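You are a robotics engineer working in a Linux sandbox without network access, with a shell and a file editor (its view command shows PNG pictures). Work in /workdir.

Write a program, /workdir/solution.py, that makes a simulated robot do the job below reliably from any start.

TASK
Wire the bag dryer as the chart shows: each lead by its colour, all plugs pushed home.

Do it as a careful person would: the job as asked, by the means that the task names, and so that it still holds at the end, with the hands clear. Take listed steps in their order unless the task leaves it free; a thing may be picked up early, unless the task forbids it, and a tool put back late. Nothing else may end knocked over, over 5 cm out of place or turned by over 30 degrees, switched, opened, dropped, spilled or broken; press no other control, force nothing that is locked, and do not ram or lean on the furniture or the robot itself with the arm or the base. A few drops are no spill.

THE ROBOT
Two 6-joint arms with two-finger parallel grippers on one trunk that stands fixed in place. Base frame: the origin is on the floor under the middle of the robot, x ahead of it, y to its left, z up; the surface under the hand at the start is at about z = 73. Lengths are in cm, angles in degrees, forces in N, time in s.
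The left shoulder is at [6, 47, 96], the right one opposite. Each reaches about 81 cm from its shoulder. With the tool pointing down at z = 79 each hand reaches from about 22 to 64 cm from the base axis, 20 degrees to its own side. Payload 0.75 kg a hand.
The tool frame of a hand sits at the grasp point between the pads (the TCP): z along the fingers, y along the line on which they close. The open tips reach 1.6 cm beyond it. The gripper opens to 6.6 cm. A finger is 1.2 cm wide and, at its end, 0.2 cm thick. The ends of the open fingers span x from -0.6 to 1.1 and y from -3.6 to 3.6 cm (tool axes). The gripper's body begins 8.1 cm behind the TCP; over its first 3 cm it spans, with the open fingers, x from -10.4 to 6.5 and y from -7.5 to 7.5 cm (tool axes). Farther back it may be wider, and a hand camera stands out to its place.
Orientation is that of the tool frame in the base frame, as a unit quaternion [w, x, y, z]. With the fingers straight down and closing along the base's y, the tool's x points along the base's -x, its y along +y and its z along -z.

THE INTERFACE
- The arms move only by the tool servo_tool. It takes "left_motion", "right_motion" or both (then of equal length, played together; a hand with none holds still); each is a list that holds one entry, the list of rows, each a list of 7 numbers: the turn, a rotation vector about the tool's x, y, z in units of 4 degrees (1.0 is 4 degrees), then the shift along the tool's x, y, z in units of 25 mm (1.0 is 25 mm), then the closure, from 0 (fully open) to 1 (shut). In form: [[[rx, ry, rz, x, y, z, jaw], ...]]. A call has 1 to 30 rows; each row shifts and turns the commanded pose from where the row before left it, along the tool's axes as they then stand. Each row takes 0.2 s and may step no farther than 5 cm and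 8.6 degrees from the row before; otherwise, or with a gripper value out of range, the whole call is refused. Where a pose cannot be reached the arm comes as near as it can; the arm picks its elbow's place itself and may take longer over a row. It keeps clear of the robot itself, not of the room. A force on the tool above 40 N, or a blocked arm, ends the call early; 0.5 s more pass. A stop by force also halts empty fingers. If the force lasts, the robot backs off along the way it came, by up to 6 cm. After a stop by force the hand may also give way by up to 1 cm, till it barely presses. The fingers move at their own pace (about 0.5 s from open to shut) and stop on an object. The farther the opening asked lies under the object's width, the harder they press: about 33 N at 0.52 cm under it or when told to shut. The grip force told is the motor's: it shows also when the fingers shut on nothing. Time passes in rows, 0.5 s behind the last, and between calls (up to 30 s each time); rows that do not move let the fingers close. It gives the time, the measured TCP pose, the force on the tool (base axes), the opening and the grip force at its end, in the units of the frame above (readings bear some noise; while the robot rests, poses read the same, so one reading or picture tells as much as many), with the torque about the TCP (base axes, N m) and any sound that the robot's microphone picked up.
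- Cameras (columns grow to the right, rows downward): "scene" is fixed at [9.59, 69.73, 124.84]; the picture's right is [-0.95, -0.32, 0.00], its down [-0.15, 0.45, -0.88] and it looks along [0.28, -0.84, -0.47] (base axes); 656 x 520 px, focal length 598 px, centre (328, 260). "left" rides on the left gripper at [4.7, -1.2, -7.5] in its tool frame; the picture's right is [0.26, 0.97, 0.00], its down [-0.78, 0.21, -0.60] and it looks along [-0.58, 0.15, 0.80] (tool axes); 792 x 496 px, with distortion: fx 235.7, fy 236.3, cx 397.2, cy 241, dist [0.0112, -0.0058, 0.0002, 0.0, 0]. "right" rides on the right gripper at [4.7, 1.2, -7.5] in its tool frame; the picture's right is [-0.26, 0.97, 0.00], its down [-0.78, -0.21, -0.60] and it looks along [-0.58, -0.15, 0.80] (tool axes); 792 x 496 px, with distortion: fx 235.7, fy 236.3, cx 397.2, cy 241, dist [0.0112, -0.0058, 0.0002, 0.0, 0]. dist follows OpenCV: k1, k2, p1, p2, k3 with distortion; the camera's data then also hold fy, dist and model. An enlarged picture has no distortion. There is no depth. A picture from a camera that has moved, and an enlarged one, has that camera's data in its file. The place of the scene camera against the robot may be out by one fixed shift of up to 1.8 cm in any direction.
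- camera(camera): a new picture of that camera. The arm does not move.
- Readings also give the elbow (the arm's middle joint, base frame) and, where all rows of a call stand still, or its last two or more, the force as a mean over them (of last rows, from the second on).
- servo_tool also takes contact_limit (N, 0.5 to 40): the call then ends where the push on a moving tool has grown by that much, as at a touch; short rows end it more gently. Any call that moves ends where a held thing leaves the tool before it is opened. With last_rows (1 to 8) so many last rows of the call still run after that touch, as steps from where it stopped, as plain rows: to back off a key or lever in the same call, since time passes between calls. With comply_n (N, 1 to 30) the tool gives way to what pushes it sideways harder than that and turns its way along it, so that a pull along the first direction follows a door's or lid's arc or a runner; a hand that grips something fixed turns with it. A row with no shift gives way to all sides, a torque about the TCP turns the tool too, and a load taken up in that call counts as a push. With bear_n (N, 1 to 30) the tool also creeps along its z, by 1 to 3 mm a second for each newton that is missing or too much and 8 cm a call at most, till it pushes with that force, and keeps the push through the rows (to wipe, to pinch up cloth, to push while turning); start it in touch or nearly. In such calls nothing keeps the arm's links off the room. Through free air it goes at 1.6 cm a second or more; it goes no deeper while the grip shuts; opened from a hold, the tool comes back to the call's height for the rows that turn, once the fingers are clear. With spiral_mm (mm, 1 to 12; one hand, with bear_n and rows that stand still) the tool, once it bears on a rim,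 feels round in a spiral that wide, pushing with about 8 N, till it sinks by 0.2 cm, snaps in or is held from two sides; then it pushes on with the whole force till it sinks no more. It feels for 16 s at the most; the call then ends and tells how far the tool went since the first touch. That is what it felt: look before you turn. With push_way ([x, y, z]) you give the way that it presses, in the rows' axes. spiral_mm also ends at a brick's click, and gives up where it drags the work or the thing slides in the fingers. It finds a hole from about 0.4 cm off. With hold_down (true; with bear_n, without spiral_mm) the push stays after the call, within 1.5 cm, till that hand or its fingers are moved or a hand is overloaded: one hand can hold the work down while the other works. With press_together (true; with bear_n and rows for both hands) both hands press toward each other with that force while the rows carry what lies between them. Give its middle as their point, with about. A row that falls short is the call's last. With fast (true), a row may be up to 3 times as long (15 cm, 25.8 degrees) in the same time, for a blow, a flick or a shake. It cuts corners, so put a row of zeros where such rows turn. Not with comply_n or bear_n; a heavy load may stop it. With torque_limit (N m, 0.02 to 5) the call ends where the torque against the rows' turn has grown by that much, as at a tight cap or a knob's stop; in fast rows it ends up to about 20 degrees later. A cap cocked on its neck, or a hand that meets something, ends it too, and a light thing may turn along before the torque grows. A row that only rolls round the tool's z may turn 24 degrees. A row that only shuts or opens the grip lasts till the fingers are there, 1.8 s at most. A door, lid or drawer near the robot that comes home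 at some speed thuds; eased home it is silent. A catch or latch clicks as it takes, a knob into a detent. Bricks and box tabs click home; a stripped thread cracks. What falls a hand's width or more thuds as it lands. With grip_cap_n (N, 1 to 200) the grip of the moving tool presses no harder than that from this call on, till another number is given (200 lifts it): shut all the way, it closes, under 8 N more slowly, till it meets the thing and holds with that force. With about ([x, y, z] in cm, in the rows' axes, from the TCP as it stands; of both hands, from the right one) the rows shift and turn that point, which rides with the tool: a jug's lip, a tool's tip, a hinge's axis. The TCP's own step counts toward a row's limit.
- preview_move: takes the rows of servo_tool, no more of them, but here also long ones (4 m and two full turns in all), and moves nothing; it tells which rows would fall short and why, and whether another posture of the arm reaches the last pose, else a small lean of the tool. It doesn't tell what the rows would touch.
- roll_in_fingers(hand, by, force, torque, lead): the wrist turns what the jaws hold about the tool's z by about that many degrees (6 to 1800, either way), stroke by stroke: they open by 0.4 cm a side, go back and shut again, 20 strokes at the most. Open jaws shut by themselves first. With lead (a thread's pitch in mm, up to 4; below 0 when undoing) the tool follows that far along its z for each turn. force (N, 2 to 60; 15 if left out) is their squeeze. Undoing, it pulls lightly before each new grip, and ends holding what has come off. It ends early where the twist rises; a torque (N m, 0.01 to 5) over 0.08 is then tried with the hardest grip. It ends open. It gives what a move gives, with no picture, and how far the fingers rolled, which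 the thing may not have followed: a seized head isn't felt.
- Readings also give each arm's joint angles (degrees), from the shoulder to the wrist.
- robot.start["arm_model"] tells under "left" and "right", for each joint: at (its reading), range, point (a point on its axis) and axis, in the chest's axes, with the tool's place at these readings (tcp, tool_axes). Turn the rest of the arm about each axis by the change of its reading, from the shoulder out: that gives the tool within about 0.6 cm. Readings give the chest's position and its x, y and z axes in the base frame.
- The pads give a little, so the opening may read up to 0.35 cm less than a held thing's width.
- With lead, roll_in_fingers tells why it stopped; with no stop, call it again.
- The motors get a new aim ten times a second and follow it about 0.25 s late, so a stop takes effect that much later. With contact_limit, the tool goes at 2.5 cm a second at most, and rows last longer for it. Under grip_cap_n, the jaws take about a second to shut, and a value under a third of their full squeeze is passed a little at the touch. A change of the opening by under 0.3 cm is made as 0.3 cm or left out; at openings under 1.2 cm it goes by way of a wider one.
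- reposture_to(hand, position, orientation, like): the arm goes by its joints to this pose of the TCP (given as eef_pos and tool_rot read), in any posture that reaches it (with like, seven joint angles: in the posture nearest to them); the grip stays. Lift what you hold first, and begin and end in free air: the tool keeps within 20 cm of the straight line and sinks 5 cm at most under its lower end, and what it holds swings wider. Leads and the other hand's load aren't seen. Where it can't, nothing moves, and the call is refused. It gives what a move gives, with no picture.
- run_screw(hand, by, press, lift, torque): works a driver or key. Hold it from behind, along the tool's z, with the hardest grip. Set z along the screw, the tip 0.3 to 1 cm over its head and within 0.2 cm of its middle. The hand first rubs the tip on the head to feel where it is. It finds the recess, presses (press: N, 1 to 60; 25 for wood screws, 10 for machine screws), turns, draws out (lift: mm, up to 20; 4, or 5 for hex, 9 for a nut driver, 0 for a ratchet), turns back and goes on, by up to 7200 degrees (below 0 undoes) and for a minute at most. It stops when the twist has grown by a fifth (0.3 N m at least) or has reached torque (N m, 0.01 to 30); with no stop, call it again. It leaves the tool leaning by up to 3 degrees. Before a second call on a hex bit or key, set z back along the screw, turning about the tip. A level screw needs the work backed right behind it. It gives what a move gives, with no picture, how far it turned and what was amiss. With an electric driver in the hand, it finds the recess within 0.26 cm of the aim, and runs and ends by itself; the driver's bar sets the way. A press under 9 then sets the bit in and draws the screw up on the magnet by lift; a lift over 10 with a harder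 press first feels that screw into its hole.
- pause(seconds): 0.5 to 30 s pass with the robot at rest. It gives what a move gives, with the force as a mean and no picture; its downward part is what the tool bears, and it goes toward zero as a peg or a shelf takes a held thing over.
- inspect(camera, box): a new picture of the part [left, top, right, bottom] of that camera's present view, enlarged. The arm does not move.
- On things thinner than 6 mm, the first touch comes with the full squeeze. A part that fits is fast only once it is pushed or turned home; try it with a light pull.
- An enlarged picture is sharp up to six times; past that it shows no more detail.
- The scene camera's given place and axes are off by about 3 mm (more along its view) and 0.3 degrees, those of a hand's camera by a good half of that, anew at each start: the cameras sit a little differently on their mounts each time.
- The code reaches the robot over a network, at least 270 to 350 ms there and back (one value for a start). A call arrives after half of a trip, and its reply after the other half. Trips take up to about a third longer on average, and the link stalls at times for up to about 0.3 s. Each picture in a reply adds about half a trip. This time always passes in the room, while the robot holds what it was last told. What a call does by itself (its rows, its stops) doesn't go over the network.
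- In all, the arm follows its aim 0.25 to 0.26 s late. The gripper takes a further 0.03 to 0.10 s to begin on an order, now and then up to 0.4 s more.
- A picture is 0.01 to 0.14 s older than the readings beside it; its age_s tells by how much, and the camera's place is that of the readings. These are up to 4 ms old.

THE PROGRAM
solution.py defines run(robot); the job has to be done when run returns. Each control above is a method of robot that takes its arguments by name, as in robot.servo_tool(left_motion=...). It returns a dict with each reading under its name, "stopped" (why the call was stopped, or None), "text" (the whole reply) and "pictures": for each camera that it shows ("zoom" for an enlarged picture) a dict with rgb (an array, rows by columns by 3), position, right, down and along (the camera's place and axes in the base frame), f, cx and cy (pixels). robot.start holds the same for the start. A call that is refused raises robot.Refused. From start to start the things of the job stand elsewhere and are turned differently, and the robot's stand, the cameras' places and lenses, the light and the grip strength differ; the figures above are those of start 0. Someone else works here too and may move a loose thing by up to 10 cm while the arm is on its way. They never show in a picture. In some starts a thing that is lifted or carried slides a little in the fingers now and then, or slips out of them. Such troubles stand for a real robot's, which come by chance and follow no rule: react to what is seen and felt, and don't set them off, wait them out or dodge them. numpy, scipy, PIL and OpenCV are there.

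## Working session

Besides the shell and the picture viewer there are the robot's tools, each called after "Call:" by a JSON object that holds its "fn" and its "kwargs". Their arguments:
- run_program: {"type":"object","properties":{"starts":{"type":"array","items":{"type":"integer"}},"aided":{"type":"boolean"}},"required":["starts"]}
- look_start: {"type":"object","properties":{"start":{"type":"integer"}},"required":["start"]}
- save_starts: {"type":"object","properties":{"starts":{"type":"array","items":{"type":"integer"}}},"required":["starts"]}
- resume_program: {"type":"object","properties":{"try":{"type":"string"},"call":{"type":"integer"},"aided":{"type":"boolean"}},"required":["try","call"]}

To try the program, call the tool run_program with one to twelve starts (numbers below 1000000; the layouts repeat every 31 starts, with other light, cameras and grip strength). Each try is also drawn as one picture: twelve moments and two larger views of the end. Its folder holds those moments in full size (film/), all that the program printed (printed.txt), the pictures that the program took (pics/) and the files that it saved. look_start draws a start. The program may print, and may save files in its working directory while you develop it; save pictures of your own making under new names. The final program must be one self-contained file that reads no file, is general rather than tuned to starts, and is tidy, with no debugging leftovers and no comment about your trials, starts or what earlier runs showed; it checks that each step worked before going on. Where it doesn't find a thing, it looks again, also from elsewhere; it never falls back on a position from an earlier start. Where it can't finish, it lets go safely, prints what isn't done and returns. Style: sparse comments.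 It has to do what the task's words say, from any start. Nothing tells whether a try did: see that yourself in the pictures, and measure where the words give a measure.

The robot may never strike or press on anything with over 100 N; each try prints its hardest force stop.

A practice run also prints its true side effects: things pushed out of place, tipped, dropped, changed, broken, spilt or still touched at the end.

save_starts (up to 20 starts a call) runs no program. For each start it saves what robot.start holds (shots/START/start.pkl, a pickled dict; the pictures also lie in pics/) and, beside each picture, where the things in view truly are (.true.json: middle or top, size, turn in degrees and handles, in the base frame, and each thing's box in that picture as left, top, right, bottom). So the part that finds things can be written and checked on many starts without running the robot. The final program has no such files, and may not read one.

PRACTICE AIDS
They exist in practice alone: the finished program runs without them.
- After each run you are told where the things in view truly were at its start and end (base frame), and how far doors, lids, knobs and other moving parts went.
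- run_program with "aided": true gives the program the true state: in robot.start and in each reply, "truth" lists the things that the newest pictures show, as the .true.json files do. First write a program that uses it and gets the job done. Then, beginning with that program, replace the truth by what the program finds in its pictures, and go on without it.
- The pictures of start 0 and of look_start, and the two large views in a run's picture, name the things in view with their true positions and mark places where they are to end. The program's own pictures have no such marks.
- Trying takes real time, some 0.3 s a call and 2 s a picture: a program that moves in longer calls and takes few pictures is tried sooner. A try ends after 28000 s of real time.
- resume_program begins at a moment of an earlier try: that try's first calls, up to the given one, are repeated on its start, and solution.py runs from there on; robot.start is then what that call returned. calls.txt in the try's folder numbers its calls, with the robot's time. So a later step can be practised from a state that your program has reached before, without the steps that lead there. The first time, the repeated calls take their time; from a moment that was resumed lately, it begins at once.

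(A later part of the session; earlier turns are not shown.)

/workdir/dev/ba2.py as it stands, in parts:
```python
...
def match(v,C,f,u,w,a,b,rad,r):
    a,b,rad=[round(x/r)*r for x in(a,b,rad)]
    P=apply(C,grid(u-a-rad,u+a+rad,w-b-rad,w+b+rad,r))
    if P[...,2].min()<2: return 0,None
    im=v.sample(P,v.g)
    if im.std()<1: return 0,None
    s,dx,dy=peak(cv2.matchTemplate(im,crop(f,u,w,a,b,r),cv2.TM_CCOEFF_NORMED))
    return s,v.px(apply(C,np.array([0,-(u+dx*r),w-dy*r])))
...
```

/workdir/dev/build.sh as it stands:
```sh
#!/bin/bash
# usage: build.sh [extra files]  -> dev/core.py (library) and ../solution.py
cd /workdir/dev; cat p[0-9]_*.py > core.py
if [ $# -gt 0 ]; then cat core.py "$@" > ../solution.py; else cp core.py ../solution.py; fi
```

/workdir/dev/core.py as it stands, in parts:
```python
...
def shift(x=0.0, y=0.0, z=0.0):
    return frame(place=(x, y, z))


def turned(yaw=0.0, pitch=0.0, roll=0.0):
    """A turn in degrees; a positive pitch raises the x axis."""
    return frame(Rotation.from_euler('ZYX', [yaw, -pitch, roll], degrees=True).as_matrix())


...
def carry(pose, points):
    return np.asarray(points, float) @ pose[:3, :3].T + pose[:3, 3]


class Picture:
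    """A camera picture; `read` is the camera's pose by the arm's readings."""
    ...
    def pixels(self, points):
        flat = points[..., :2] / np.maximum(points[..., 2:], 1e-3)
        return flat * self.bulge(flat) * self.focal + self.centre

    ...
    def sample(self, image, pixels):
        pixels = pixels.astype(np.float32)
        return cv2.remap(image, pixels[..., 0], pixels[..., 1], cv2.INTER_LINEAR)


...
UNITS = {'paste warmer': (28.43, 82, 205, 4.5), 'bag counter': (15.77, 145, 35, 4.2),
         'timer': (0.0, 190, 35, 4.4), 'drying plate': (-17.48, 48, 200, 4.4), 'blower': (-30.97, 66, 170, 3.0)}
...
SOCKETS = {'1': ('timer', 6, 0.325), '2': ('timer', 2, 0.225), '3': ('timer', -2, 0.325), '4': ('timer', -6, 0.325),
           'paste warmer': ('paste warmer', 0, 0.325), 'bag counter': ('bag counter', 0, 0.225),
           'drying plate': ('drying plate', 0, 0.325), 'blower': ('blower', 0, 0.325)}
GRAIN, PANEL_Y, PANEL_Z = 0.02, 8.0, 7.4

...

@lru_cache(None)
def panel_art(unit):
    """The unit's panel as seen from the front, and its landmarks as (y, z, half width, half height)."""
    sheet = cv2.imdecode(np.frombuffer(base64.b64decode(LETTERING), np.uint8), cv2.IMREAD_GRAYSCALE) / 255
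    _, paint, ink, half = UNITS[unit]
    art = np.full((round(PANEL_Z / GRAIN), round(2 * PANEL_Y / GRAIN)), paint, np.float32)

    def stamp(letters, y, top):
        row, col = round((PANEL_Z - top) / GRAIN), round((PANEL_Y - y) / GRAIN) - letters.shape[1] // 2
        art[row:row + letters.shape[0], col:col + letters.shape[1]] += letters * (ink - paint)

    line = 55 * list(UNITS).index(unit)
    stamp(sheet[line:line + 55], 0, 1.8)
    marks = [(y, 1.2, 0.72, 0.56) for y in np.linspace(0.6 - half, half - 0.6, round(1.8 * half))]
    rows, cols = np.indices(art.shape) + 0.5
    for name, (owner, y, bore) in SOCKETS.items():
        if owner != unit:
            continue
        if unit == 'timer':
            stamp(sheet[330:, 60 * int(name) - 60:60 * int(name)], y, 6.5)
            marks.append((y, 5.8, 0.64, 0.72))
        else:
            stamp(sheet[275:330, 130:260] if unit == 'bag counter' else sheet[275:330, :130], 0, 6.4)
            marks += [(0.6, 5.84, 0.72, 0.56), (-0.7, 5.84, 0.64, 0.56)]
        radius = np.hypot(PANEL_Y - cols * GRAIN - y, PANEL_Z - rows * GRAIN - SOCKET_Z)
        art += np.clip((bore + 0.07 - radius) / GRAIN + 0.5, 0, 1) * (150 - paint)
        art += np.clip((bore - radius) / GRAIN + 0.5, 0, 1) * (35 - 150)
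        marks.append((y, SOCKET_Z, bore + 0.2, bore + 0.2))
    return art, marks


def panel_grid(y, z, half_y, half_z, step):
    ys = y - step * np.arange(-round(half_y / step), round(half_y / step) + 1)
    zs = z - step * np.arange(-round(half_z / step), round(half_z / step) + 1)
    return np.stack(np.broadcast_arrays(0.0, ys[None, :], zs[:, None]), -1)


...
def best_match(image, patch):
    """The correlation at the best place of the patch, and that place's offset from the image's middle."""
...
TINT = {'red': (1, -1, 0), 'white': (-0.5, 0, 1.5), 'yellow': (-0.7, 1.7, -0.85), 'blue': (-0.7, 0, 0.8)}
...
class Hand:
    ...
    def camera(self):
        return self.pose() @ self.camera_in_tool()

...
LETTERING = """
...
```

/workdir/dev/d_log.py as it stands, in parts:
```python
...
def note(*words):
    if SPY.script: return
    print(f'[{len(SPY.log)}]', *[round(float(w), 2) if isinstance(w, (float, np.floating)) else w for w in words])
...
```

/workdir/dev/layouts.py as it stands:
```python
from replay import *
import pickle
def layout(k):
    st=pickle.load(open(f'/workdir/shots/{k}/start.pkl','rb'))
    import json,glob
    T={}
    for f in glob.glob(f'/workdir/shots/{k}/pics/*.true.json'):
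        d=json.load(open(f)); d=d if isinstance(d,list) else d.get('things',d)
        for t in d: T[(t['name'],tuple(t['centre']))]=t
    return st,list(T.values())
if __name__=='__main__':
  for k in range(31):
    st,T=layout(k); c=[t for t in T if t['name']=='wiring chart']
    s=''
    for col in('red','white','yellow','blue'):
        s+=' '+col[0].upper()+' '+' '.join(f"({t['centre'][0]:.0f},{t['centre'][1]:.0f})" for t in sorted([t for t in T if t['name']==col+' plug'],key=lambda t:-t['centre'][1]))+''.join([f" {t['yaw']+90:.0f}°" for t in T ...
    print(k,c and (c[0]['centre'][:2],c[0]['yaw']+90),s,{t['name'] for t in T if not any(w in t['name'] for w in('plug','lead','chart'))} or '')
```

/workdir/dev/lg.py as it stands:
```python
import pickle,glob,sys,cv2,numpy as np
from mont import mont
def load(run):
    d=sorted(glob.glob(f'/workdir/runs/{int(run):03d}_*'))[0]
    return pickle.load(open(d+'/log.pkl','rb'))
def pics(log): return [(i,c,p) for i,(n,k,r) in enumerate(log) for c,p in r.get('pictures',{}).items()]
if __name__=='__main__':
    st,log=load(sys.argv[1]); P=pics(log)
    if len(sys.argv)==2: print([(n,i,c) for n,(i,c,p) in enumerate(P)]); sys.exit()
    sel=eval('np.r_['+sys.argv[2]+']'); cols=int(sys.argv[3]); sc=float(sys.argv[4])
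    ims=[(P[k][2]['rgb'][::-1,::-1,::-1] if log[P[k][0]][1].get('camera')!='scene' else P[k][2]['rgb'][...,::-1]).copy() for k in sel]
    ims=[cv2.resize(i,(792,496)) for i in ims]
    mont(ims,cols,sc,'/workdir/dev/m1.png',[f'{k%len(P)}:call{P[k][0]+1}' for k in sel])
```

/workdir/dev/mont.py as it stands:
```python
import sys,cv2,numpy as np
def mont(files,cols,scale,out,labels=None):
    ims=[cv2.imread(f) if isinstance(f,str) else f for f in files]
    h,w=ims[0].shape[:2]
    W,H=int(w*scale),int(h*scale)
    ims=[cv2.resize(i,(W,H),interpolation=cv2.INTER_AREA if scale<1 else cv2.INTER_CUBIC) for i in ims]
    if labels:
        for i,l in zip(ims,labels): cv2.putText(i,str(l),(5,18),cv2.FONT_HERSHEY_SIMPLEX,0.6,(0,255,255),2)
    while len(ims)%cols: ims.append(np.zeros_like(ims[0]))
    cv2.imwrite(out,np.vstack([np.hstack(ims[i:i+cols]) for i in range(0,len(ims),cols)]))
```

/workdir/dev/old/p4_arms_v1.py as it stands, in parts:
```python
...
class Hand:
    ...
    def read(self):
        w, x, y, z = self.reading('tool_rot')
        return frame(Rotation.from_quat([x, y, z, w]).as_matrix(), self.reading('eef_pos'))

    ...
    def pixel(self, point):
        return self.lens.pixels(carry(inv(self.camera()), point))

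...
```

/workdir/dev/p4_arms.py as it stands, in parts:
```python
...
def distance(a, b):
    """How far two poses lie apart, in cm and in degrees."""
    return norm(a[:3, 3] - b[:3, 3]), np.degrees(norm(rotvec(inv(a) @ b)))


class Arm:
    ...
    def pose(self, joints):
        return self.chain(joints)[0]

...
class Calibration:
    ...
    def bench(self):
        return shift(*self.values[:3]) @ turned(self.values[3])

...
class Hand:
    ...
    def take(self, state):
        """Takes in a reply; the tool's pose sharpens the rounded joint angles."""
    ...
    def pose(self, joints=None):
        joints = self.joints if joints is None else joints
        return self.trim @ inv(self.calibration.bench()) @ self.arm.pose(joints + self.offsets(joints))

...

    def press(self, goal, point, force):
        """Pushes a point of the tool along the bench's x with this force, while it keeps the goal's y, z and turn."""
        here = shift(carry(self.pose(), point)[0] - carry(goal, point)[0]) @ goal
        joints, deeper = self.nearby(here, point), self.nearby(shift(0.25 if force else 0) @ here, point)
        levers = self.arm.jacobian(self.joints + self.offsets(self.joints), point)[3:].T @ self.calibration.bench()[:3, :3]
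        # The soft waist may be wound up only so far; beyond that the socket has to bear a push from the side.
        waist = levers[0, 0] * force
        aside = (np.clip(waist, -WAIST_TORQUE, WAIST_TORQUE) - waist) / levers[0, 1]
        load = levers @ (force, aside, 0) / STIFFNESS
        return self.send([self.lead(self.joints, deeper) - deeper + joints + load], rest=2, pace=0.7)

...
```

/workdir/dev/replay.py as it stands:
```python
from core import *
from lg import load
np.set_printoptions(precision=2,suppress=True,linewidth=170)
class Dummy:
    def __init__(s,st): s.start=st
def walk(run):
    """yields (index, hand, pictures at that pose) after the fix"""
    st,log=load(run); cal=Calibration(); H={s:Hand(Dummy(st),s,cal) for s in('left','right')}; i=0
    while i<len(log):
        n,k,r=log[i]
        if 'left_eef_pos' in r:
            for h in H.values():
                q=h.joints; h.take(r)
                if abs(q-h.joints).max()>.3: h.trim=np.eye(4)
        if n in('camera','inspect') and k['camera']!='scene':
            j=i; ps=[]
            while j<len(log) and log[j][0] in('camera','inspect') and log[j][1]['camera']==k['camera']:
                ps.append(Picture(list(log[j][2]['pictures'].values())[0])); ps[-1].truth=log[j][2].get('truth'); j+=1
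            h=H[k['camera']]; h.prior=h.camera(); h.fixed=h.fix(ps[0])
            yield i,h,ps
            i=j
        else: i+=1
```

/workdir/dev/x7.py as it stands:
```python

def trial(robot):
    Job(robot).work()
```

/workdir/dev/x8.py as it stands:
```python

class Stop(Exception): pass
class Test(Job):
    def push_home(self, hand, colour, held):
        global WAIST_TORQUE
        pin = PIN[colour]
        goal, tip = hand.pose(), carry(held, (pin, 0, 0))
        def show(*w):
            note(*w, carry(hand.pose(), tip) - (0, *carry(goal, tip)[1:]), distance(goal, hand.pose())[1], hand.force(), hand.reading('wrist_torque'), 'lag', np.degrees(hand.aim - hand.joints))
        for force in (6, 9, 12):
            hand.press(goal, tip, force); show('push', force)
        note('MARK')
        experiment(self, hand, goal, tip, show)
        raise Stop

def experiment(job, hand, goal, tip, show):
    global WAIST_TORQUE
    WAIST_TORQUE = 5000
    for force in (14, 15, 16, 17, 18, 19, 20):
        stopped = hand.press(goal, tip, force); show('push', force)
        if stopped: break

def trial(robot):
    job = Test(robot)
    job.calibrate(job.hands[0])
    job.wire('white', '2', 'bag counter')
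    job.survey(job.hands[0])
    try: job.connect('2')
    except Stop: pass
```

Call:
{"fn": "run_program", "kwargs": {"starts": [0], "aided": true}}

```text
start 0: the program ran to its end; ended at 49 s after 33 calls; force stops 0; side effects: dr white lead a is still touched; picture: runs/015_start0/film.png
truly, at the start (base frame, cm): red lead middle [24.5, 15.0, 73.2]; red plug middle [36.0, 1.5, 73.6], turned -90.0 degrees; red plug middle [35.8, 28.5, 73.6], turned -90.0 degrees; white lead middle [28.7, 13.1, 73.3]; white plug middle [37.6, 5.9, 73.6], turned -86.0 degrees; white plug middle [36.6, 21.4, 73.6], turned -86.0 degrees; yellow lead middle [32.6, -15.2, 73.3]; yellow plug middle [42.4, -9.4, 73.6], turned -102.0 degrees; yellow plug middle [39.1, -24.5, 73.6], turned -102.0 degrees; blue lead middle [26.8, -17.8, 73.2]; blue plug middle [37.7, -4.0, 73.6], turned -88.0 degrees; blue plug middle [38.5, -31.0, 73.6], turned -88.0 degrees; wiring chart middle [70.4, -0.6, 86.3], turned -88.0 degrees
truly, at the end (base frame, cm): red lead middle [24.5, 15.0, 73.2]; red plug middle [36.0, 1.5, 73.6], turned -90.0 degrees; red plug middle [35.8, 28.5, 73.6], turned -90.0 degrees; white lead middle [34.8, 8.7, 74.6]; white plug middle [46.8, 2.0, 77.2], turned -90.0 degrees; white plug middle [37.0, 21.0, 73.6], turned -54.0 degrees; yellow lead middle [32.6, -15.2, 73.3]; yellow plug middle [42.4, -9.4, 73.6], turned -102.0 degrees; yellow plug middle [39.1, -24.5, 73.6], turned -102.0 degrees; blue lead middle [26.8, -17.8, 73.2]; blue plug middle [37.7, -4.0, 73.6], turned -88.0 degrees; blue plug middle [38.5, -31.0, 73.6], turned -88.0 degrees; wiring chart middle [70.4, -0.6, 86.3], turned -88.0 degrees
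[3] left fix True [ 58.18   7.9  117.92 -52.31  43.7   94.2 ]
[5] left fix True [ 55.77   9.89 137.53 -89.28  31.42 129.91]
[7] left fix True [ 66.75  29.07 110.33 -61.01  49.9  121.69]
[10] seen white ('2', array([-9.13,  5.92,  0.39]), 3) ('bag counter', array([-10.08,  21.53,   0.34]), 5)
[10] plan 0.99 left 1 25.0 0.0
[13] measure False [-9.11  5.86  0.5 ] [ 3.76 -0.54 -0.15] 0.97
[13] room 3.6
[15] down [ 0.05 -0.07  0.06] [-0.16  1.6   0.2 ]
[19] measure True [-2.71  2.42  3.64] [ 0.37  0.11 -0.22] 0.51
[20] approach [-1.    0.06 -0.11]
[21] approach [-0.42  0.04 -0.03]
[22] touch [ 0.03 -0.03 -0.07]
[23] feel 3 [ 0.26 -0.01  0.02] [-3.95  1.81 -0.3 ]
[24] feel 6 [ 0.45 -0.01  0.02] [-6.57  1.08  1.5 ]
[25] push 6 [ 0.51 -0.02 -0.  ] 0.37 [-9.6   3.67  0.8 ] [-0.05, 0.07, -0.02] lag [-2.5   0.05 -0.11 -1.04 -0.52  0.18]
[26] push 9 [ 0.84 -0.02  0.02] 0.18 [-6.97 -2.51 -3.8 ] [0.03, 0.28, 0.0] lag [-3.48 -0.66  0.41 -1.54 -0.66  0.28]
[27] push 12 [ 0.95 -0.02  0.01] 0.28 [-14.73   2.81   0.3 ] [0.08, 0.18, 0.05] lag [-4.9  -0.06 -0.44 -1.65 -0.68  0.17]
[27] MARK
[28] push 14 [ 1.01 -0.02  0.02] 0.26 [-16.94   2.47   1.2 ] [0.01, 0.27, 0.01] lag [-5.68  0.02 -0.7  -2.01 -0.63  0.18]
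[29] push 15 [ 1.03 -0.03  0.03] 0.24 [-18.39   4.11   1.4 ] [0.02, 0.23, 0.05] lag [-6.13  0.04 -0.81 -2.2  -0.63  0.09]
[30] !! None ['heard: snap']
[30] push 16 [ 1.32 -0.01  0.05] 0.15 [-16.57   1.16  -1.2 ] [0.01, 0.25, -0.06] lag [-6.31 -0.26 -0.3  -2.35 -0.78  0.37]
[31] push 17 [ 1.5  -0.04  0.02] 0.19 [-23.28   4.84   1.4 ] [-0.08, 0.08, 0.05] lag [-6.78 -0.15 -0.62 -2.45 -0.61  0.23]
[32] push 18 [ 1.52 -0.03  0.01] 0.58 [-26.44   6.33   2.2 ] [-0.04, 0.08, 0.01] lag [-7.39 -0.36 -0.25 -2.63 -1.35  0.24]
[33] !! stopped in row 3 (left hand): the arm was blocked; the commanded pose is now the measured one ['stops so far: 1', 'stopped in row 3 (left hand): the arm was blocked; the commanded pose is now the measured one']
[33] push 19 [ 1.45 -0.05 -0.03] 0.7 [-2.32  2.86  3.3 ] [0.04, -0.18, -0.02] lag [ 0.02 -0.31 -0.37 -0.09  0.2  -0.31]
```

```bash
cd /workdir/dev && python3 - <<'E'
s=open('p4_arms.py').read()
s=s.replace("def press(self, goal, point, force):","def press(self, goal, point, force, rest=2, pace=0.7):").replace("+ joints + load], rest=2, pace=0.7)","+ joints + load], rest=rest, pace=pace)")
open('p4_arms.py','w').write(s)
s=open('x8.py').read()
a=s.index("    for force in (14, 15"); b=s.index("def trial")
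s=s[:a]+"""    for force in (14, 15, 16, 17, 18):
        stopped = hand.press(goal, tip, force); show('push', force)
    def lag(): return distance(hand.arm.pose(hand.aim), hand.arm.pose(hand.joints))
    note('tcp lag', lag())
    for force in (20, 22, 24, 26):
        stopped = hand.press(goal, tip, force, 0, 4); show('short', force, lag())
        if stopped: break
    hand.press(goal, tip, 0); show('unload')
    R = hand.arm.pose(hand.aim)[:3, :3].T @ hand.calibration.bench()[:3, :3]
    zeros = [[[0, 0, 0, 0, 0, 0, 1.0]] * 8]
    for n in (10, 20, 28):
        hand.take(hand.robot.servo_tool(left_motion=zeros, bear_n=n, push_way=(R @ (1, 0, 0)).tolist(), hold_down=True)); show('bear', n, hand.state['t'])

RESUME = (15, 32)
"""+s[b:]
open('x8.py','w').write(s)
E
./build.sh d_log.py x8.py
```

```text
(no output)
```

Call:
{"fn": "resume_program", "kwargs": {"try": "015_start0", "call": 32, "aided": true}}

```text
start 0: the program ran to its end; ended at 58 s after 5 calls; force stops 1, the hardest at 40 N; side effects: dr white lead a is still touched; picture: runs/016_start0/film.png
truly, at the start (base frame, cm): red lead middle [24.5, 15.0, 73.2]; red plug middle [36.0, 1.5, 73.6], turned -90.0 degrees; red plug middle [35.8, 28.5, 73.6], turned -90.0 degrees; white lead middle [28.7, 13.1, 73.3]; white plug middle [37.6, 5.9, 73.6], turned -86.0 degrees; white plug middle [36.6, 21.4, 73.6], turned -86.0 degrees; yellow lead middle [32.6, -15.2, 73.3]; yellow plug middle [42.4, -9.4, 73.6], turned -102.0 degrees; yellow plug middle [39.1, -24.5, 73.6], turned -102.0 degrees; blue lead middle [26.8, -17.8, 73.2]; blue plug middle [37.7, -4.0, 73.6], turned -88.0 degrees; blue plug middle [38.5, -31.0, 73.6], turned -88.0 degrees; wiring chart middle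 [70.4, -0.6, 86.3], turned -88.0 degrees
truly, at the end (base frame, cm): red lead middle [24.5, 15.0, 73.2]; red plug middle [36.0, 1.5, 73.6], turned -90.0 degrees; red plug middle [35.8, 28.5, 73.6], turned -90.0 degrees; white lead middle [34.8, 8.6, 74.6]; white plug middle [46.8, 1.9, 77.2], turned -89.0 degrees; white plug middle [37.1, 21.0, 73.6], turned -53.0 degrees; yellow lead middle [32.6, -15.2, 73.3]; yellow plug middle [42.4, -9.4, 73.6], turned -102.0 degrees; yellow plug middle [39.1, -24.5, 73.6], turned -102.0 degrees; blue lead middle [26.8, -17.8, 73.2]; blue plug middle [37.7, -4.0, 73.6], turned -88.0 degrees; blue plug middle [38.5, -31.0, 73.6], turned -88.0 degrees; wiring chart middle [70.4, -0.6, 86.3], turned -88.0 degrees
--- live ---
[32] push 18 [ 1.52 -0.03  0.01] 0.58 [-26.44   6.33   2.2 ] [-0.04, 0.08, 0.01] lag [-7.39 -0.36 -0.25 -2.63 -1.35  0.24]
[32] tcp lag (np.float64(8.330300575886323), np.float64(6.679129048510533))
[33] !! stopped in row 1 (left hand): the arm was blocked; the commanded pose is now the measured one ['stops so far: 1', 'stopped in row 1 (left hand): the arm was blocked; the commanded pose is now the measured one']
[33] short 20 (np.float64(0.5723615413782313), np.float64(0.5113604121509241)) [ 1.43 -0.04 -0.04] 0.67 [-0.95  1.83  2.4 ] [0.0, -0.15, -0.06] lag [ 0.02 -0.31 -0.37 -0.09  0.2  -0.31]
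[34] !! None ['stops so far: 1']
[34] unload [ 1.43 -0.04 -0.03] 0.38 [ 1.4  -3.74  0.8 ] [0.05, 0.1, 0.02] lag [-0.04 -1.43  0.53 -0.33 -0.5   0.03]
[35] !! None ['stops so far: 1']
[35] bear 10 54.1 [ 1.42 -0.07 -0.06] 1.64 [-15.68  15.44   1.4 ] [0.07, -0.06, 0.12] lag [ 0.13 -2.25  2.61 -1.72 -2.62  1.52]
[36] !! None ['stops so far: 1']
[36] bear 20 56.6 [ 1.49 -0.11 -0.15] 2.8 [-21.86  19.91  11.  ] [0.34, 0.21, 0.31] lag [ 0.22 -3.42  5.08 -2.61 -4.88  2.52]
[37] !! stopped in row 3 (left hand): the force on the tool passed its limit at 40 N (the readings are from after the stop); the commanded pose is now the measured one ['stops so far: 2, the hardest at 40 N', 'stopped in row 3 (left hand): the force on the tool passed its limit at 40 N (the readings are from after the stop); the commanded pose is now the measured one']
[37] bear 28 57.9 [ 1.46 -0.08 -0.17] 3.16 [-0.41 -0.29  6.  ] [0.1, 0.03, 0.08] lag [ 0.19 -3.65  5.56 -2.68 -5.5   2.74]
```

```bash
cd /workdir/dev
python3 lg.py 14 "0:6" 3 0.8
```

```text
(no output)
```

View /workdir/dev/m1.png

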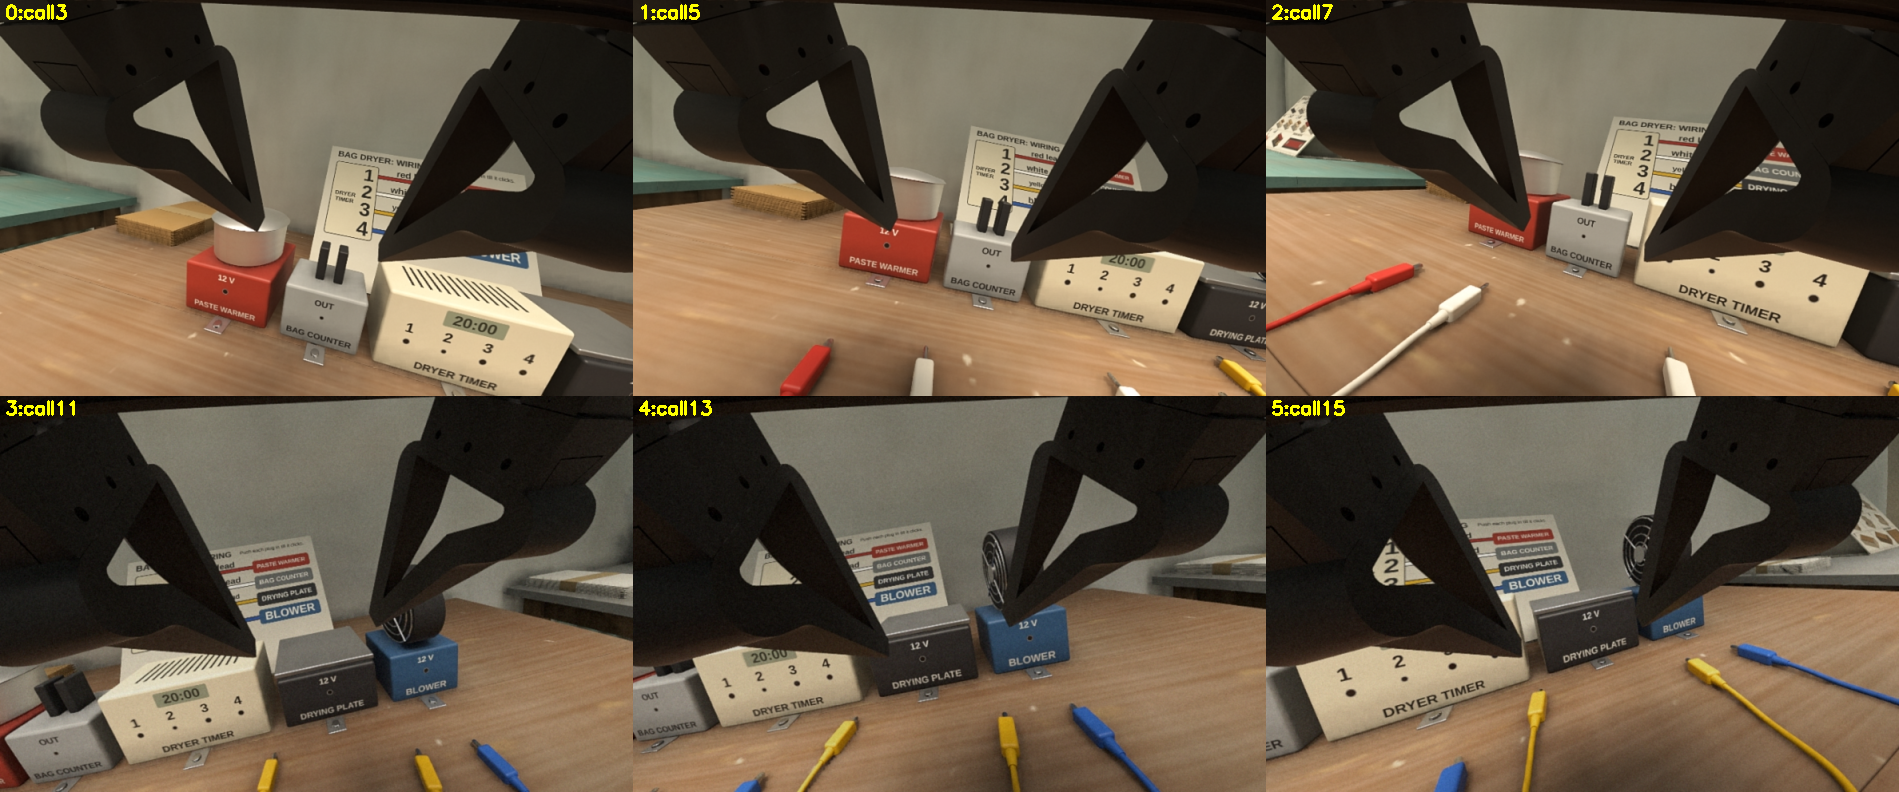

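```bash
cd /workdir/dev && cat > t24.py <<'E'
from replay import *
from mont import mont
V=[(h.camera(),ps[0]) for i,h,ps in walk(13)]
def rect(cam,p,x0,lean,yaw=2,step=.1):
    plane=shift(x0)@turned(yaw)@turned(0,-lean)
    return p.sample(p.rgb,p.pixels(carry(inv(cam)@plane,panel_grid(0,17,25,17,step))))
best=[]
for x0 in np.arange(11,20,.5):
    for lean in range(10,45,2):
        A=[rect(*V[k],x0,lean)[70:230,300:430].mean(2) for k in(3,4,7,9)]
        best.append((np.corrcoef([a.ravel() for a in A]).mean(),x0,lean))
best.sort(reverse=True); print(best[:5])
_,x0,lean=best[0]
mont([rect(*V[k],x0,lean)[...,::-1].copy() for k in(0,2,3,4,6,7,8,9)],4,.95,'m1.png')
E
python3 t24.py
```

```text
[(np.float64(0.9211508465124314), np.float64(12.5), 30), (np.float64(0.9188046141626274), np.float64(13.5), 28), (np.float64(0.9187596075729083), np.float64(13.0), 28), (np.float64(0.9177414346863046), np.float64(14.0), 26), (np.float64(0.9122946334478976), np.float64(12.0), 32)]
```

View /workdir/dev/m1.png

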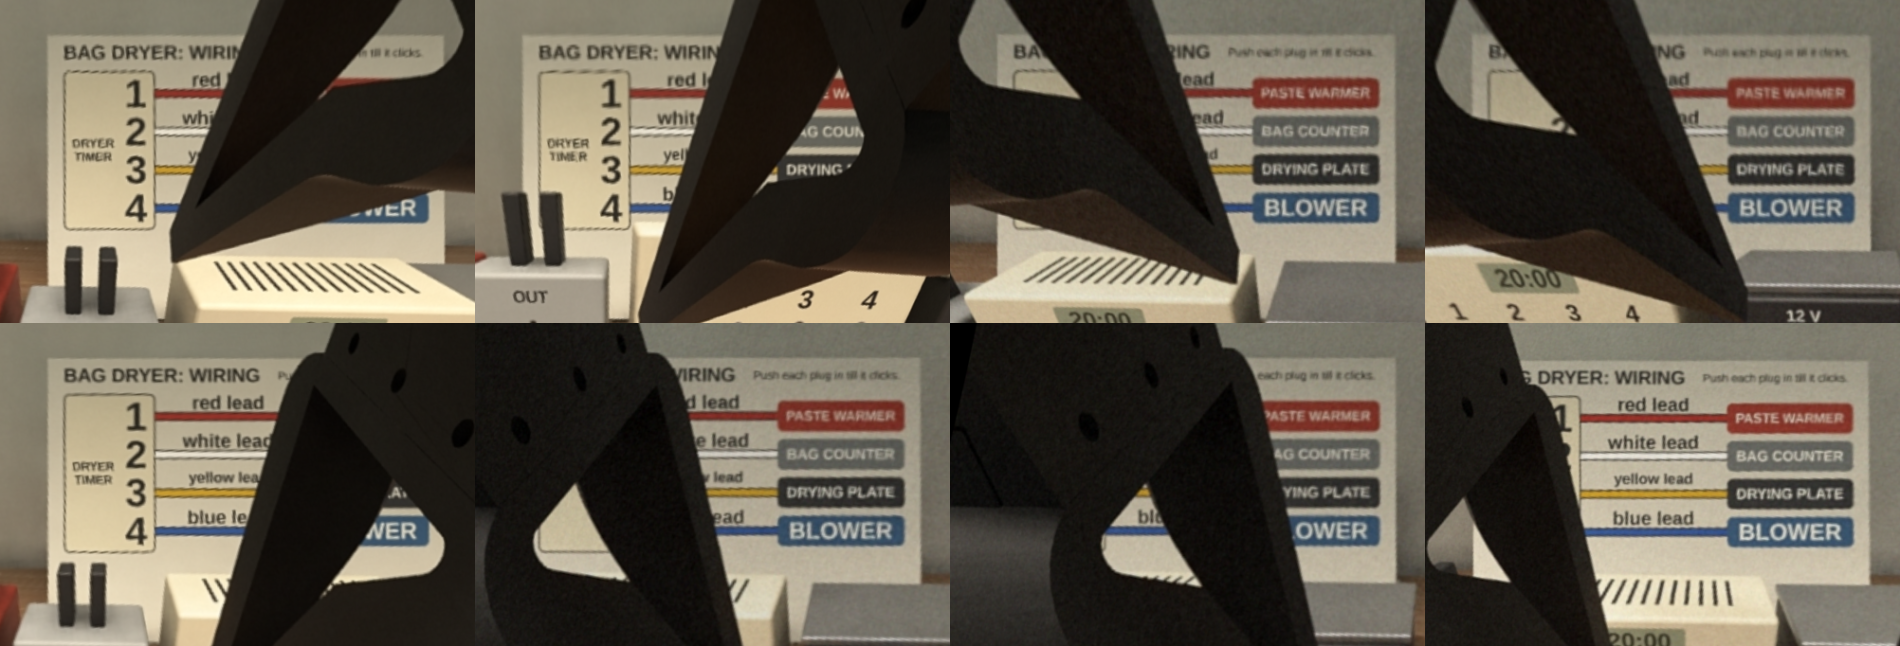

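```bash
cd /workdir/dev && python3 - <<'E'
from core import *
sheet = cv2.imdecode(np.frombuffer(base64.b64decode(LETTERING), np.uint8), cv2.IMREAD_GRAYSCALE)
print(sheet.shape); cv2.imwrite('m1.png',cv2.resize(sheet,None,fx=2,fy=2))
for i in range(5):
    r,c=np.nonzero(sheet[55*i:55*i+55]>127); print(r.min(),r.max(),c.min(),c.max())
for i in range(4):
    r,c=np.nonzero(sheet[330:,60*i:60*i+60]>127); print(r.min(),r.max(),c.min(),c.max())
E
cat mksheet.py; head -c 400 p9_sheet.py
```

```text
(400, 460)
9 47 14 444
9 47 28 430
6 50 13 445
6 49 13 445
4 51 82 375
5 62 11 49
5 62 9 48
5 62 8 48
5 62 6 50
import pickle,numpy as np,cv2,base64,textwrap
L=pickle.load(open('labels.pkl','rb'))
sheet=np.zeros((55*6+70,460),np.uint8)
for i,k in enumerate(['PASTE WARMER','BAG COUNTER','DRYER TIMER','DRYING PLATE','BLOWER']):
    m=L[k]; x=(460-m.shape[1])//2; sheet[55*i:55*i+55,x:x+m.shape[1]]=m*255
sheet[275:330,:130]=L['12 V']*255; sheet[275:330,130:260]=L['OUT']*255
for k in range(4): sheet[330:,60*k:60*k+60]=L[str(k+1)]*255
sheet=cv2.medianBlur(sheet,3)
b=cv2.imencode('.png',sheet,[cv2.IMWRITE_PNG_BILEVEL,1,cv2.IMWRITE_PNG_COMPRESSION,9])[1].tobytes()
s=base64.b64encode(b).decode(); print(len(s))
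open('p9_sheet.py','w').write('# The lettering of the front panels, a 1-bit picture with 0.2 mm per pixel.\nLETTERING = """\n'+'\n'.join(textwrap.wrap(s,116))+'\n"""\n')
# The lettering of the front panels, a 1-bit picture with 0.2 mm per pixel.
LETTERING = """
iVBORw0KGgoAAAANSUhEUgAAAcwAAAGQAQAAAAAL7G2nAAAQaklEQVR42u3cu67cuBkAYAoCzBRG1KZYLF9hyxSB9Sr7CAHSbLEwZbhwuW2q9avQMBCX
foTQWCAuI2MbLpYh899IUTPSjHSCFAZGyZn1mdE3o+Hl51VHqcfxOC6OLmenlIGfIfvu188fpj/+5YcflOon9fwO7XOOSo0efnKAX3I0OSd8sy4p7ZV1
Suc8qyHCpyibc6BfhWalLPwCguhIz4yuz2qYVfZwOfBeJsGpE75OvxY6IYUrz7s0TyuaK3XKBv
```

View /workdir/dev/m1.png

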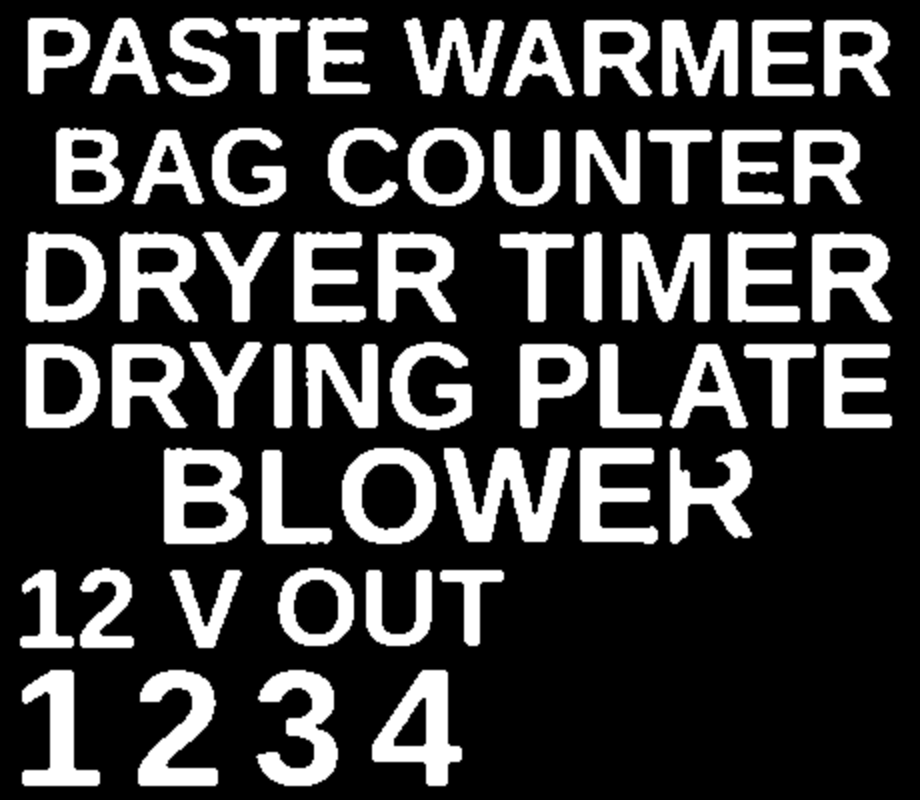

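```bash
cd /workdir/dev && cp p9_sheet.py old/p9_sheet_v1.py && cat > t25.py <<'E'
from replay import *
import textwrap
sheet = cv2.imdecode(np.frombuffer(base64.b64decode(LETTERING), np.uint8), cv2.IMREAD_GRAYSCALE)
ims=[]
for i,h,ps in walk(14):
    if i in(10,12,193,210):
        p=ps[0]; ims.append(p.sample(p.grey,p.pixels(carry(inv(h.camera())@shift(y=UNITS['blower'][0]),panel_grid(0,1.25,4.59,.54,.02))))); print(i,h.fixed,ims[-1].shape)
    if i>210: break
cv2.imwrite('m1.png',cv2.resize(np.vstack([cv2.resize(cv2.normalize(i,None,0,255,cv2.NORM_MINMAX),(460,55)) for i in ims]+[sheet[220:275],sheet[110:165]]),None,fx=3,fy=3))
E
python3 t25.py
```

```text
10 True (55, 461)
12 True (55, 461)
193 True (55, 461)
210 True (55, 461)[ WARN:0@4.522] global loadsave.cpp:1063 imwrite_ Unsupported depth image for selected encoder is fallbacked to CV_8U.
```

View /workdir/dev/m1.png

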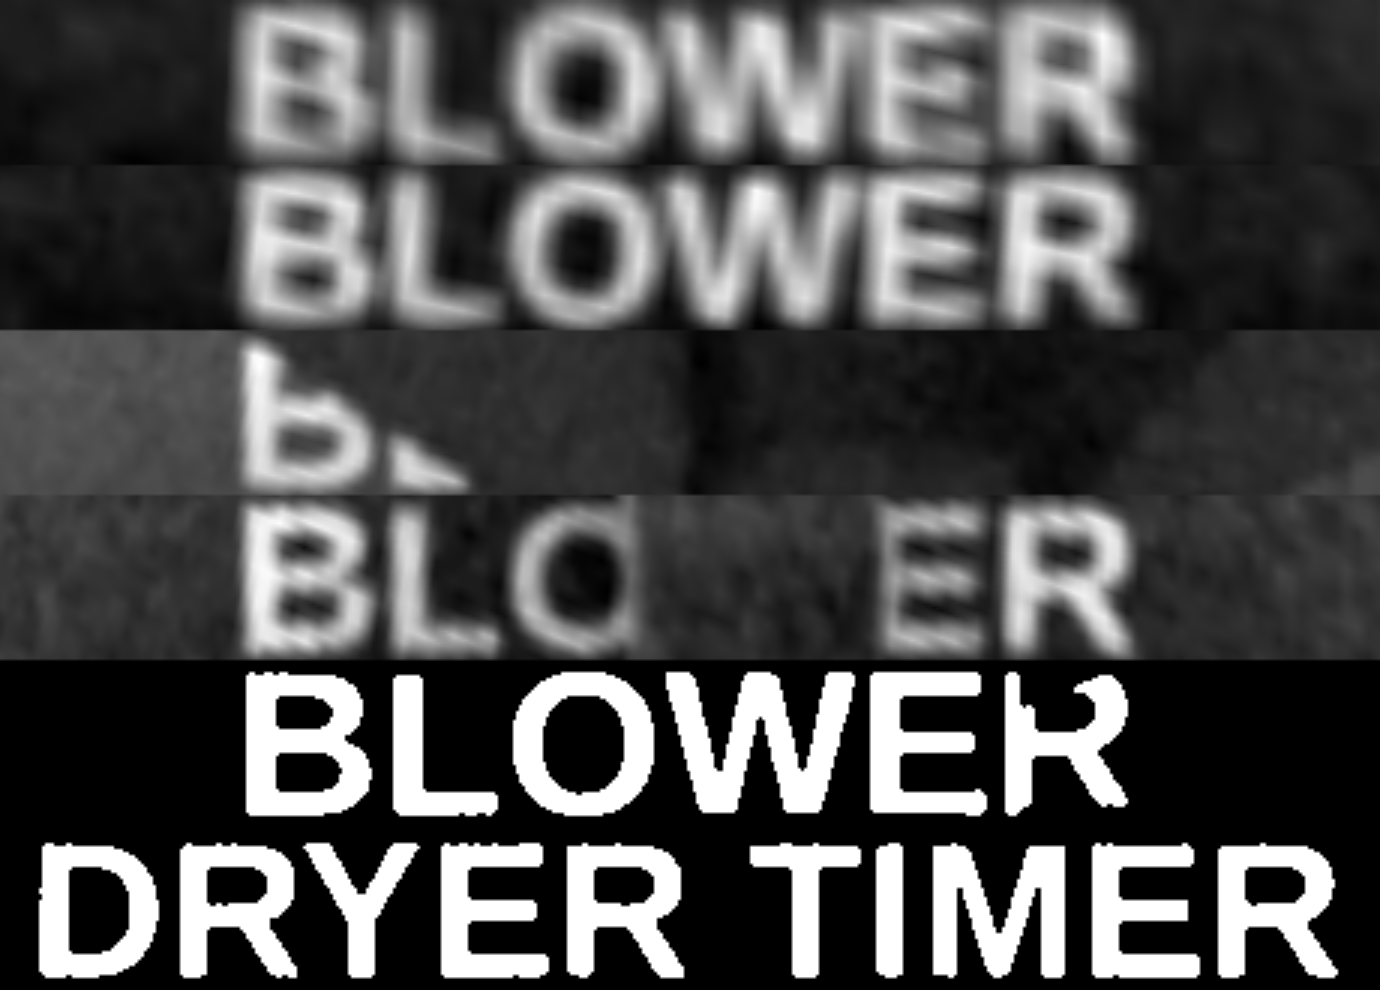

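```bash
cd /workdir/dev && python3 - <<'E'
from core import *
import textwrap
sheet = cv2.imdecode(np.frombuffer(base64.b64decode(LETTERING), np.uint8), cv2.IMREAD_GRAYSCALE)
R=sheet[110+6:110+51,405:450]; c=np.nonzero(R.max(0))[0]; R=R[:,c.min():c.max()+1]; print(R.shape)
sheet[220:275,333:390]=0
sheet[224:272,335:378]=(cv2.resize(R,(43,48),interpolation=cv2.INTER_AREA)>127)*255
b=cv2.imencode('.png',sheet,[cv2.IMWRITE_PNG_BILEVEL,1,cv2.IMWRITE_PNG_COMPRESSION,9])[1].tobytes()
s=base64.b64encode(b).decode()
open('p9_sheet.py','w').write('\n\n# The lettering of the front panels, a 1-bit picture with 0.2 mm per pixel.\nLETTERING = """\n'+'\n'.join(textwrap.wrap(s,116))+'\n"""\n')

s=open('p2_panels.py').read()
a=s.index("@lru_cache(None)\ndef panel_art"); b=s.index("    rows, cols = np.indices(art.shape) + 0.5")
s=s[:a]+'''@lru_cache(None)
def lettering(text):
    """The print of a unit's name, a port's number or a socket's label; 1 is ink."""
    sheet = cv2.imdecode(np.frombuffer(base64.b64decode(LETTERING), np.uint8), cv2.IMREAD_GRAYSCALE) / np.float32(255)
    if text in UNITS:
        line = 55 * list(UNITS).index(text)
        return sheet[line:line + 55]
    if text in PORTS:
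        return sheet[330:, 60 * int(text) - 60:60 * int(text)]
    return sheet[275:330, :130] if text == '12 V' else sheet[275:330, 130:260]


@lru_cache(None)
def panel_art(unit):
    """The unit's panel as seen from the front, and its landmarks as (y, z, half width, half height)."""
    _, paint, ink, half = UNITS[unit]
    art = np.full((round(PANEL_Z / GRAIN), round(2 * PANEL_Y / GRAIN)), paint, np.float32)

    def stamp(text, y, top):
        letters = lettering(text)
        row, col = round((PANEL_Z - top) / GRAIN), round((PANEL_Y - y) / GRAIN) - letters.shape[1] // 2
        art[row:row + letters.shape[0], col:col + letters.shape[1]] += letters * (ink - paint)

    stamp(unit, 0, 1.8)
    marks = [(y, 1.2, 0.72, 0.56) for y in np.linspace(0.6 - half, half - 0.6, round(1.8 * half))]
'''+s[b:]
s=s.replace("stamp(sheet[330:, 60 * int(name) - 60:60 * int(name)], y, 6.5)","stamp(name, y, 6.5)")
s=s.replace("stamp(sheet[275:330, 130:260] if unit == 'bag counter' else sheet[275:330, :130], 0, 6.4)","stamp('OUT' if unit == 'bag counter' else '12 V', 0, 6.4)")
s=s.replace("GRAIN, PANEL_Y, PANEL_Z =","PORTS, DEVICES = tuple(SOCKETS)[:4], tuple(SOCKETS)[4:]\nGRAIN, PANEL_Y, PANEL_Z =")
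open('p2_panels.py','w').write(s)
E
cat > p2_tchart.py <<'E'


# ---------------------------------------------------------------- the chart

CHART = shift(12.5) @ turned(0, -30)
CHART_STEP = 0.1


def chart_sign(name, size):
    """A port's number, dark on light, or a device's name, light on dark, at about the chart's size."""
    letters = lettering(name)
    if name in PORTS:
        letters, scale = 1 - letters, 2.55
    else:
        half = UNITS[name][3]
        margin = max(0, letters.shape[1] // 2 - round(half / GRAIN) - 8)
        letters, scale = letters[:, margin:letters.shape[1] - margin], 5.7 / half
    scale *= size * GRAIN / CHART_STEP
    return cv2.GaussianBlur(cv2.resize(letters, None, fx=scale, fy=scale, interpolation=cv2.INTER_AREA), (0, 0), 1)


def line_colour(strip, paper):
    """The colour of the line that runs through this strip of the chart; None where the strip is hidden."""
    rows = np.median(strip, 1) + 8
    blank = rows[rows.sum(1).argmax()]
    red, green, blue = np.log(rows / blank).T
    scores = {'red': red - green, 'yellow': green - blue, 'blue': blue - red, 'white': np.array(0.25)}
    return max(scores, key=lambda colour: scores[colour].max()) if blank.mean() > 0.6 * paper else None


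def read_chart(picture, camera, names):
    """Which lead the chart draws to each of the ports, or of the devices, as {colour: name}; empty if unclear."""
    least, beside = (0.8, (2.8, 4.0)) if names == PORTS else (0.6, (-8.8, -7.4))
    for roll in (0, -2.5, 2.5, -5, 5):
        grid = carry(inv(camera) @ CHART @ turned(roll=roll), panel_grid(0, 18, 28, 15, CHART_STEP))
        rgb = picture.sample(picture.rgb, picture.pixels(grid))
        grey = rgb.mean(2, dtype=np.float32) + np.indices(rgb.shape[:2]).sum(0) % 2 * np.float32(4)
        wiring, columns = {}, []
        for name in names:
            score, off = max((best_match(grey.astype(np.float32), chart_sign(name, size))
                              for size in np.geomspace(0.85, 1.18, 12)), key=lambda match: match[0])
            col, row = off + np.array(grey.shape[::-1]) / 2
            left, right = (int(col + way / CHART_STEP) for way in beside)
            strip = rgb[max(0, int(row) - 9):int(row) + 10, max(0, left):max(0, right)]
            if score > least and strip.size:
                wiring[line_colour(strip, np.percentile(grey, 90))] = name
                columns.append(col * CHART_STEP)
        if len(wiring) == len(names) and None not in wiring and np.ptp(columns) < 1.5:
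            return wiring
    return {}
E
./build.sh d_log.py x7.py
cat > t26.py <<'E'
from replay import *
import pickle,time,core
GOOD=[dict(zip(TINT,PORTS)),dict(zip(TINT,DEVICES))]
def test(p,cam):
    t=time.time(); R=[read_chart(p,cam,n) for n in(PORTS,DEVICES)]
    return ''.join('.' if not r else 'G' if r==g else 'X' for r,g in zip(R,GOOD))
t=time.time()
print([(i,test(ps[0],h.camera())) for i,h,ps in walk(13)],time.time()-t)
D=pickle.load(open('startfix.pkl','rb'))
from layouts import layout
for s,side,cam,T in D:
    st,T=layout(s); p=Picture(st['pictures'][side]); r=[t for t in T if t['name']=='red plug']
    y=np.mean([t['centre'][1] for t in T if 'plug' in t['name']])
    print(s,side[0],test(p,shift(0,-y,0)@cam),end='; ',flush=True)
E
time python3 t26.py
```

```text
(45, 40)
[(2, 'G.'), (4, '..'), (6, 'G.'), (10, '.G'), (12, '.G'), (14, '.G'), (18, 'G.'), (21, '.G'), (23, '..'), (25, '.G')] 9.634360551834106
0 l G.; 0 r .G; 1 l G.; 1 r .G; 2 l G.; 2 r .G; 3 l G.; 3 r .G; 4 l G.; 4 r .G; 5 l G.; 5 r .G; 6 l G.; 6 r .G; 7 l G.; 7 r .G; 8 l G.; 8 r .G; 9 l G.; 9 r .G; 10 l G.; 10 r .G; 11 l G.; 11 r .G; 12 l G.; 12 r .G; 13 l G.; 13 r .G; 14 l G.; 14 r .G; 15 l G.; 15 r .G; 16 l G.; 16 r .G; 17 l G.; 17 r .G; 18 l G.; 18 r ..; 19 l G.; 19 r .G; 20 l G.; 20 r .G; 21 l ..; 21 r .G; 22 l G.; 22 r .G; 23 l G.; 23 r .G; 24 l G.; 24 r .G; 25 l G.; 25 r ..; 26 l G.; 26 r .G; 27 l G.; 27 r .G; 28 l G.; 28 r GG; 29 l G.; 29 r .G; 30 l G.; 30 r .G; 
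real	0m55.122s
user	0m54.573s
sys	0m0.760s
```

```bash
cd /workdir/dev && ls p*.py && cp p5_job.py old/p5_job_v1.py && cp p4_arms.py old/p4_arms_v2.py && python3 - <<'E'
from replay import *
st,log=load(14)
print(log[2][2].keys()); print(log[2][2]['text'][:400]); print(log[30][2].keys()); print(st['arm_model']['left']['range'])
import collections
print(collections.Counter(n for n,k,r in log))
t=[(i,r['t']) for i,(n,k,r) in enumerate(log) if 't' in r]
print([(j+1,round(b-a,1)) for (i,a),(j,b) in zip(t,t[1:]) if j<100])
E
```

```text
p0_head.py
p1_geo.py
p2_panels.py
p2_tchart.py
p3_plugs.py
p4_arms.py
p5_job.py
p9_sheet.py
plot.py
dict_keys(['stopped', 'text', 'taken', 'truth', 'pictures'])
taken
dict_keys(['stopped', 'text', 'taken', 'truth', 'pictures'])
[[-175.0, 175.0], [-104.0, 70.0], [0.0, 0.0], [2.0, 178.0], [-175.0, 175.0], [-105.0, 126.0], [-175.0, 175.0]]
Counter({'servo_tool': 304, 'camera': 53, 'inspect': 35})
[(2, 3.1), (4, 3.6), (6, 2.9), (8, 1.8), (9, 4.1), (10, 3.2), (12, 3.4), (14, 2.8), (16, 1.9), (17, 3.8), (18, 2.9), (20, 3.8), (21, 2.6), (23, 3.7), (24, 3.4), (27, 2.3), (28, 1.0), (29, 1.2), (30, 4.7), (33, 2.2), (34, 1.0), (35, 1.0), (36, 1.1), (37, 1.2), (38, 1.2), (39, 1.2), (40, 1.7), (41, 2.0), (44, 2.3), (45, 1.0), (46, 1.1), (47, 1.2), (48, 1.2), (49, 1.3), (50, 1.6), (51, 2.1), (54, 2.2), (55, 1.0), (56, 1.0), (57, 1.3), (58, 1.2), (59, 1.2), (60, 1.7), (61, 2.0), (64, 2.4), (65, 1.0), (66, 1.1), (67, 1.2), (68, 1.2), (69, 1.5), (70, 1.5), (71, 1.4), (72, 1.5), (73, 1.4), (74, 1.3), (75, 1.2), (76, 2.6), (77, 1.3), (78, 2.0), (81, 2.6), (82, 2.2), (84, 3.6), (85, 3.5), (88, 2.2), (89, 1.1), (90, 1.0), (91, 1.1), (92, 1.2), (93, 4.7), (96, 2.1), (97, 1.1), (98, 1.0), (99, 1.1), (100, 1.2)]
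```

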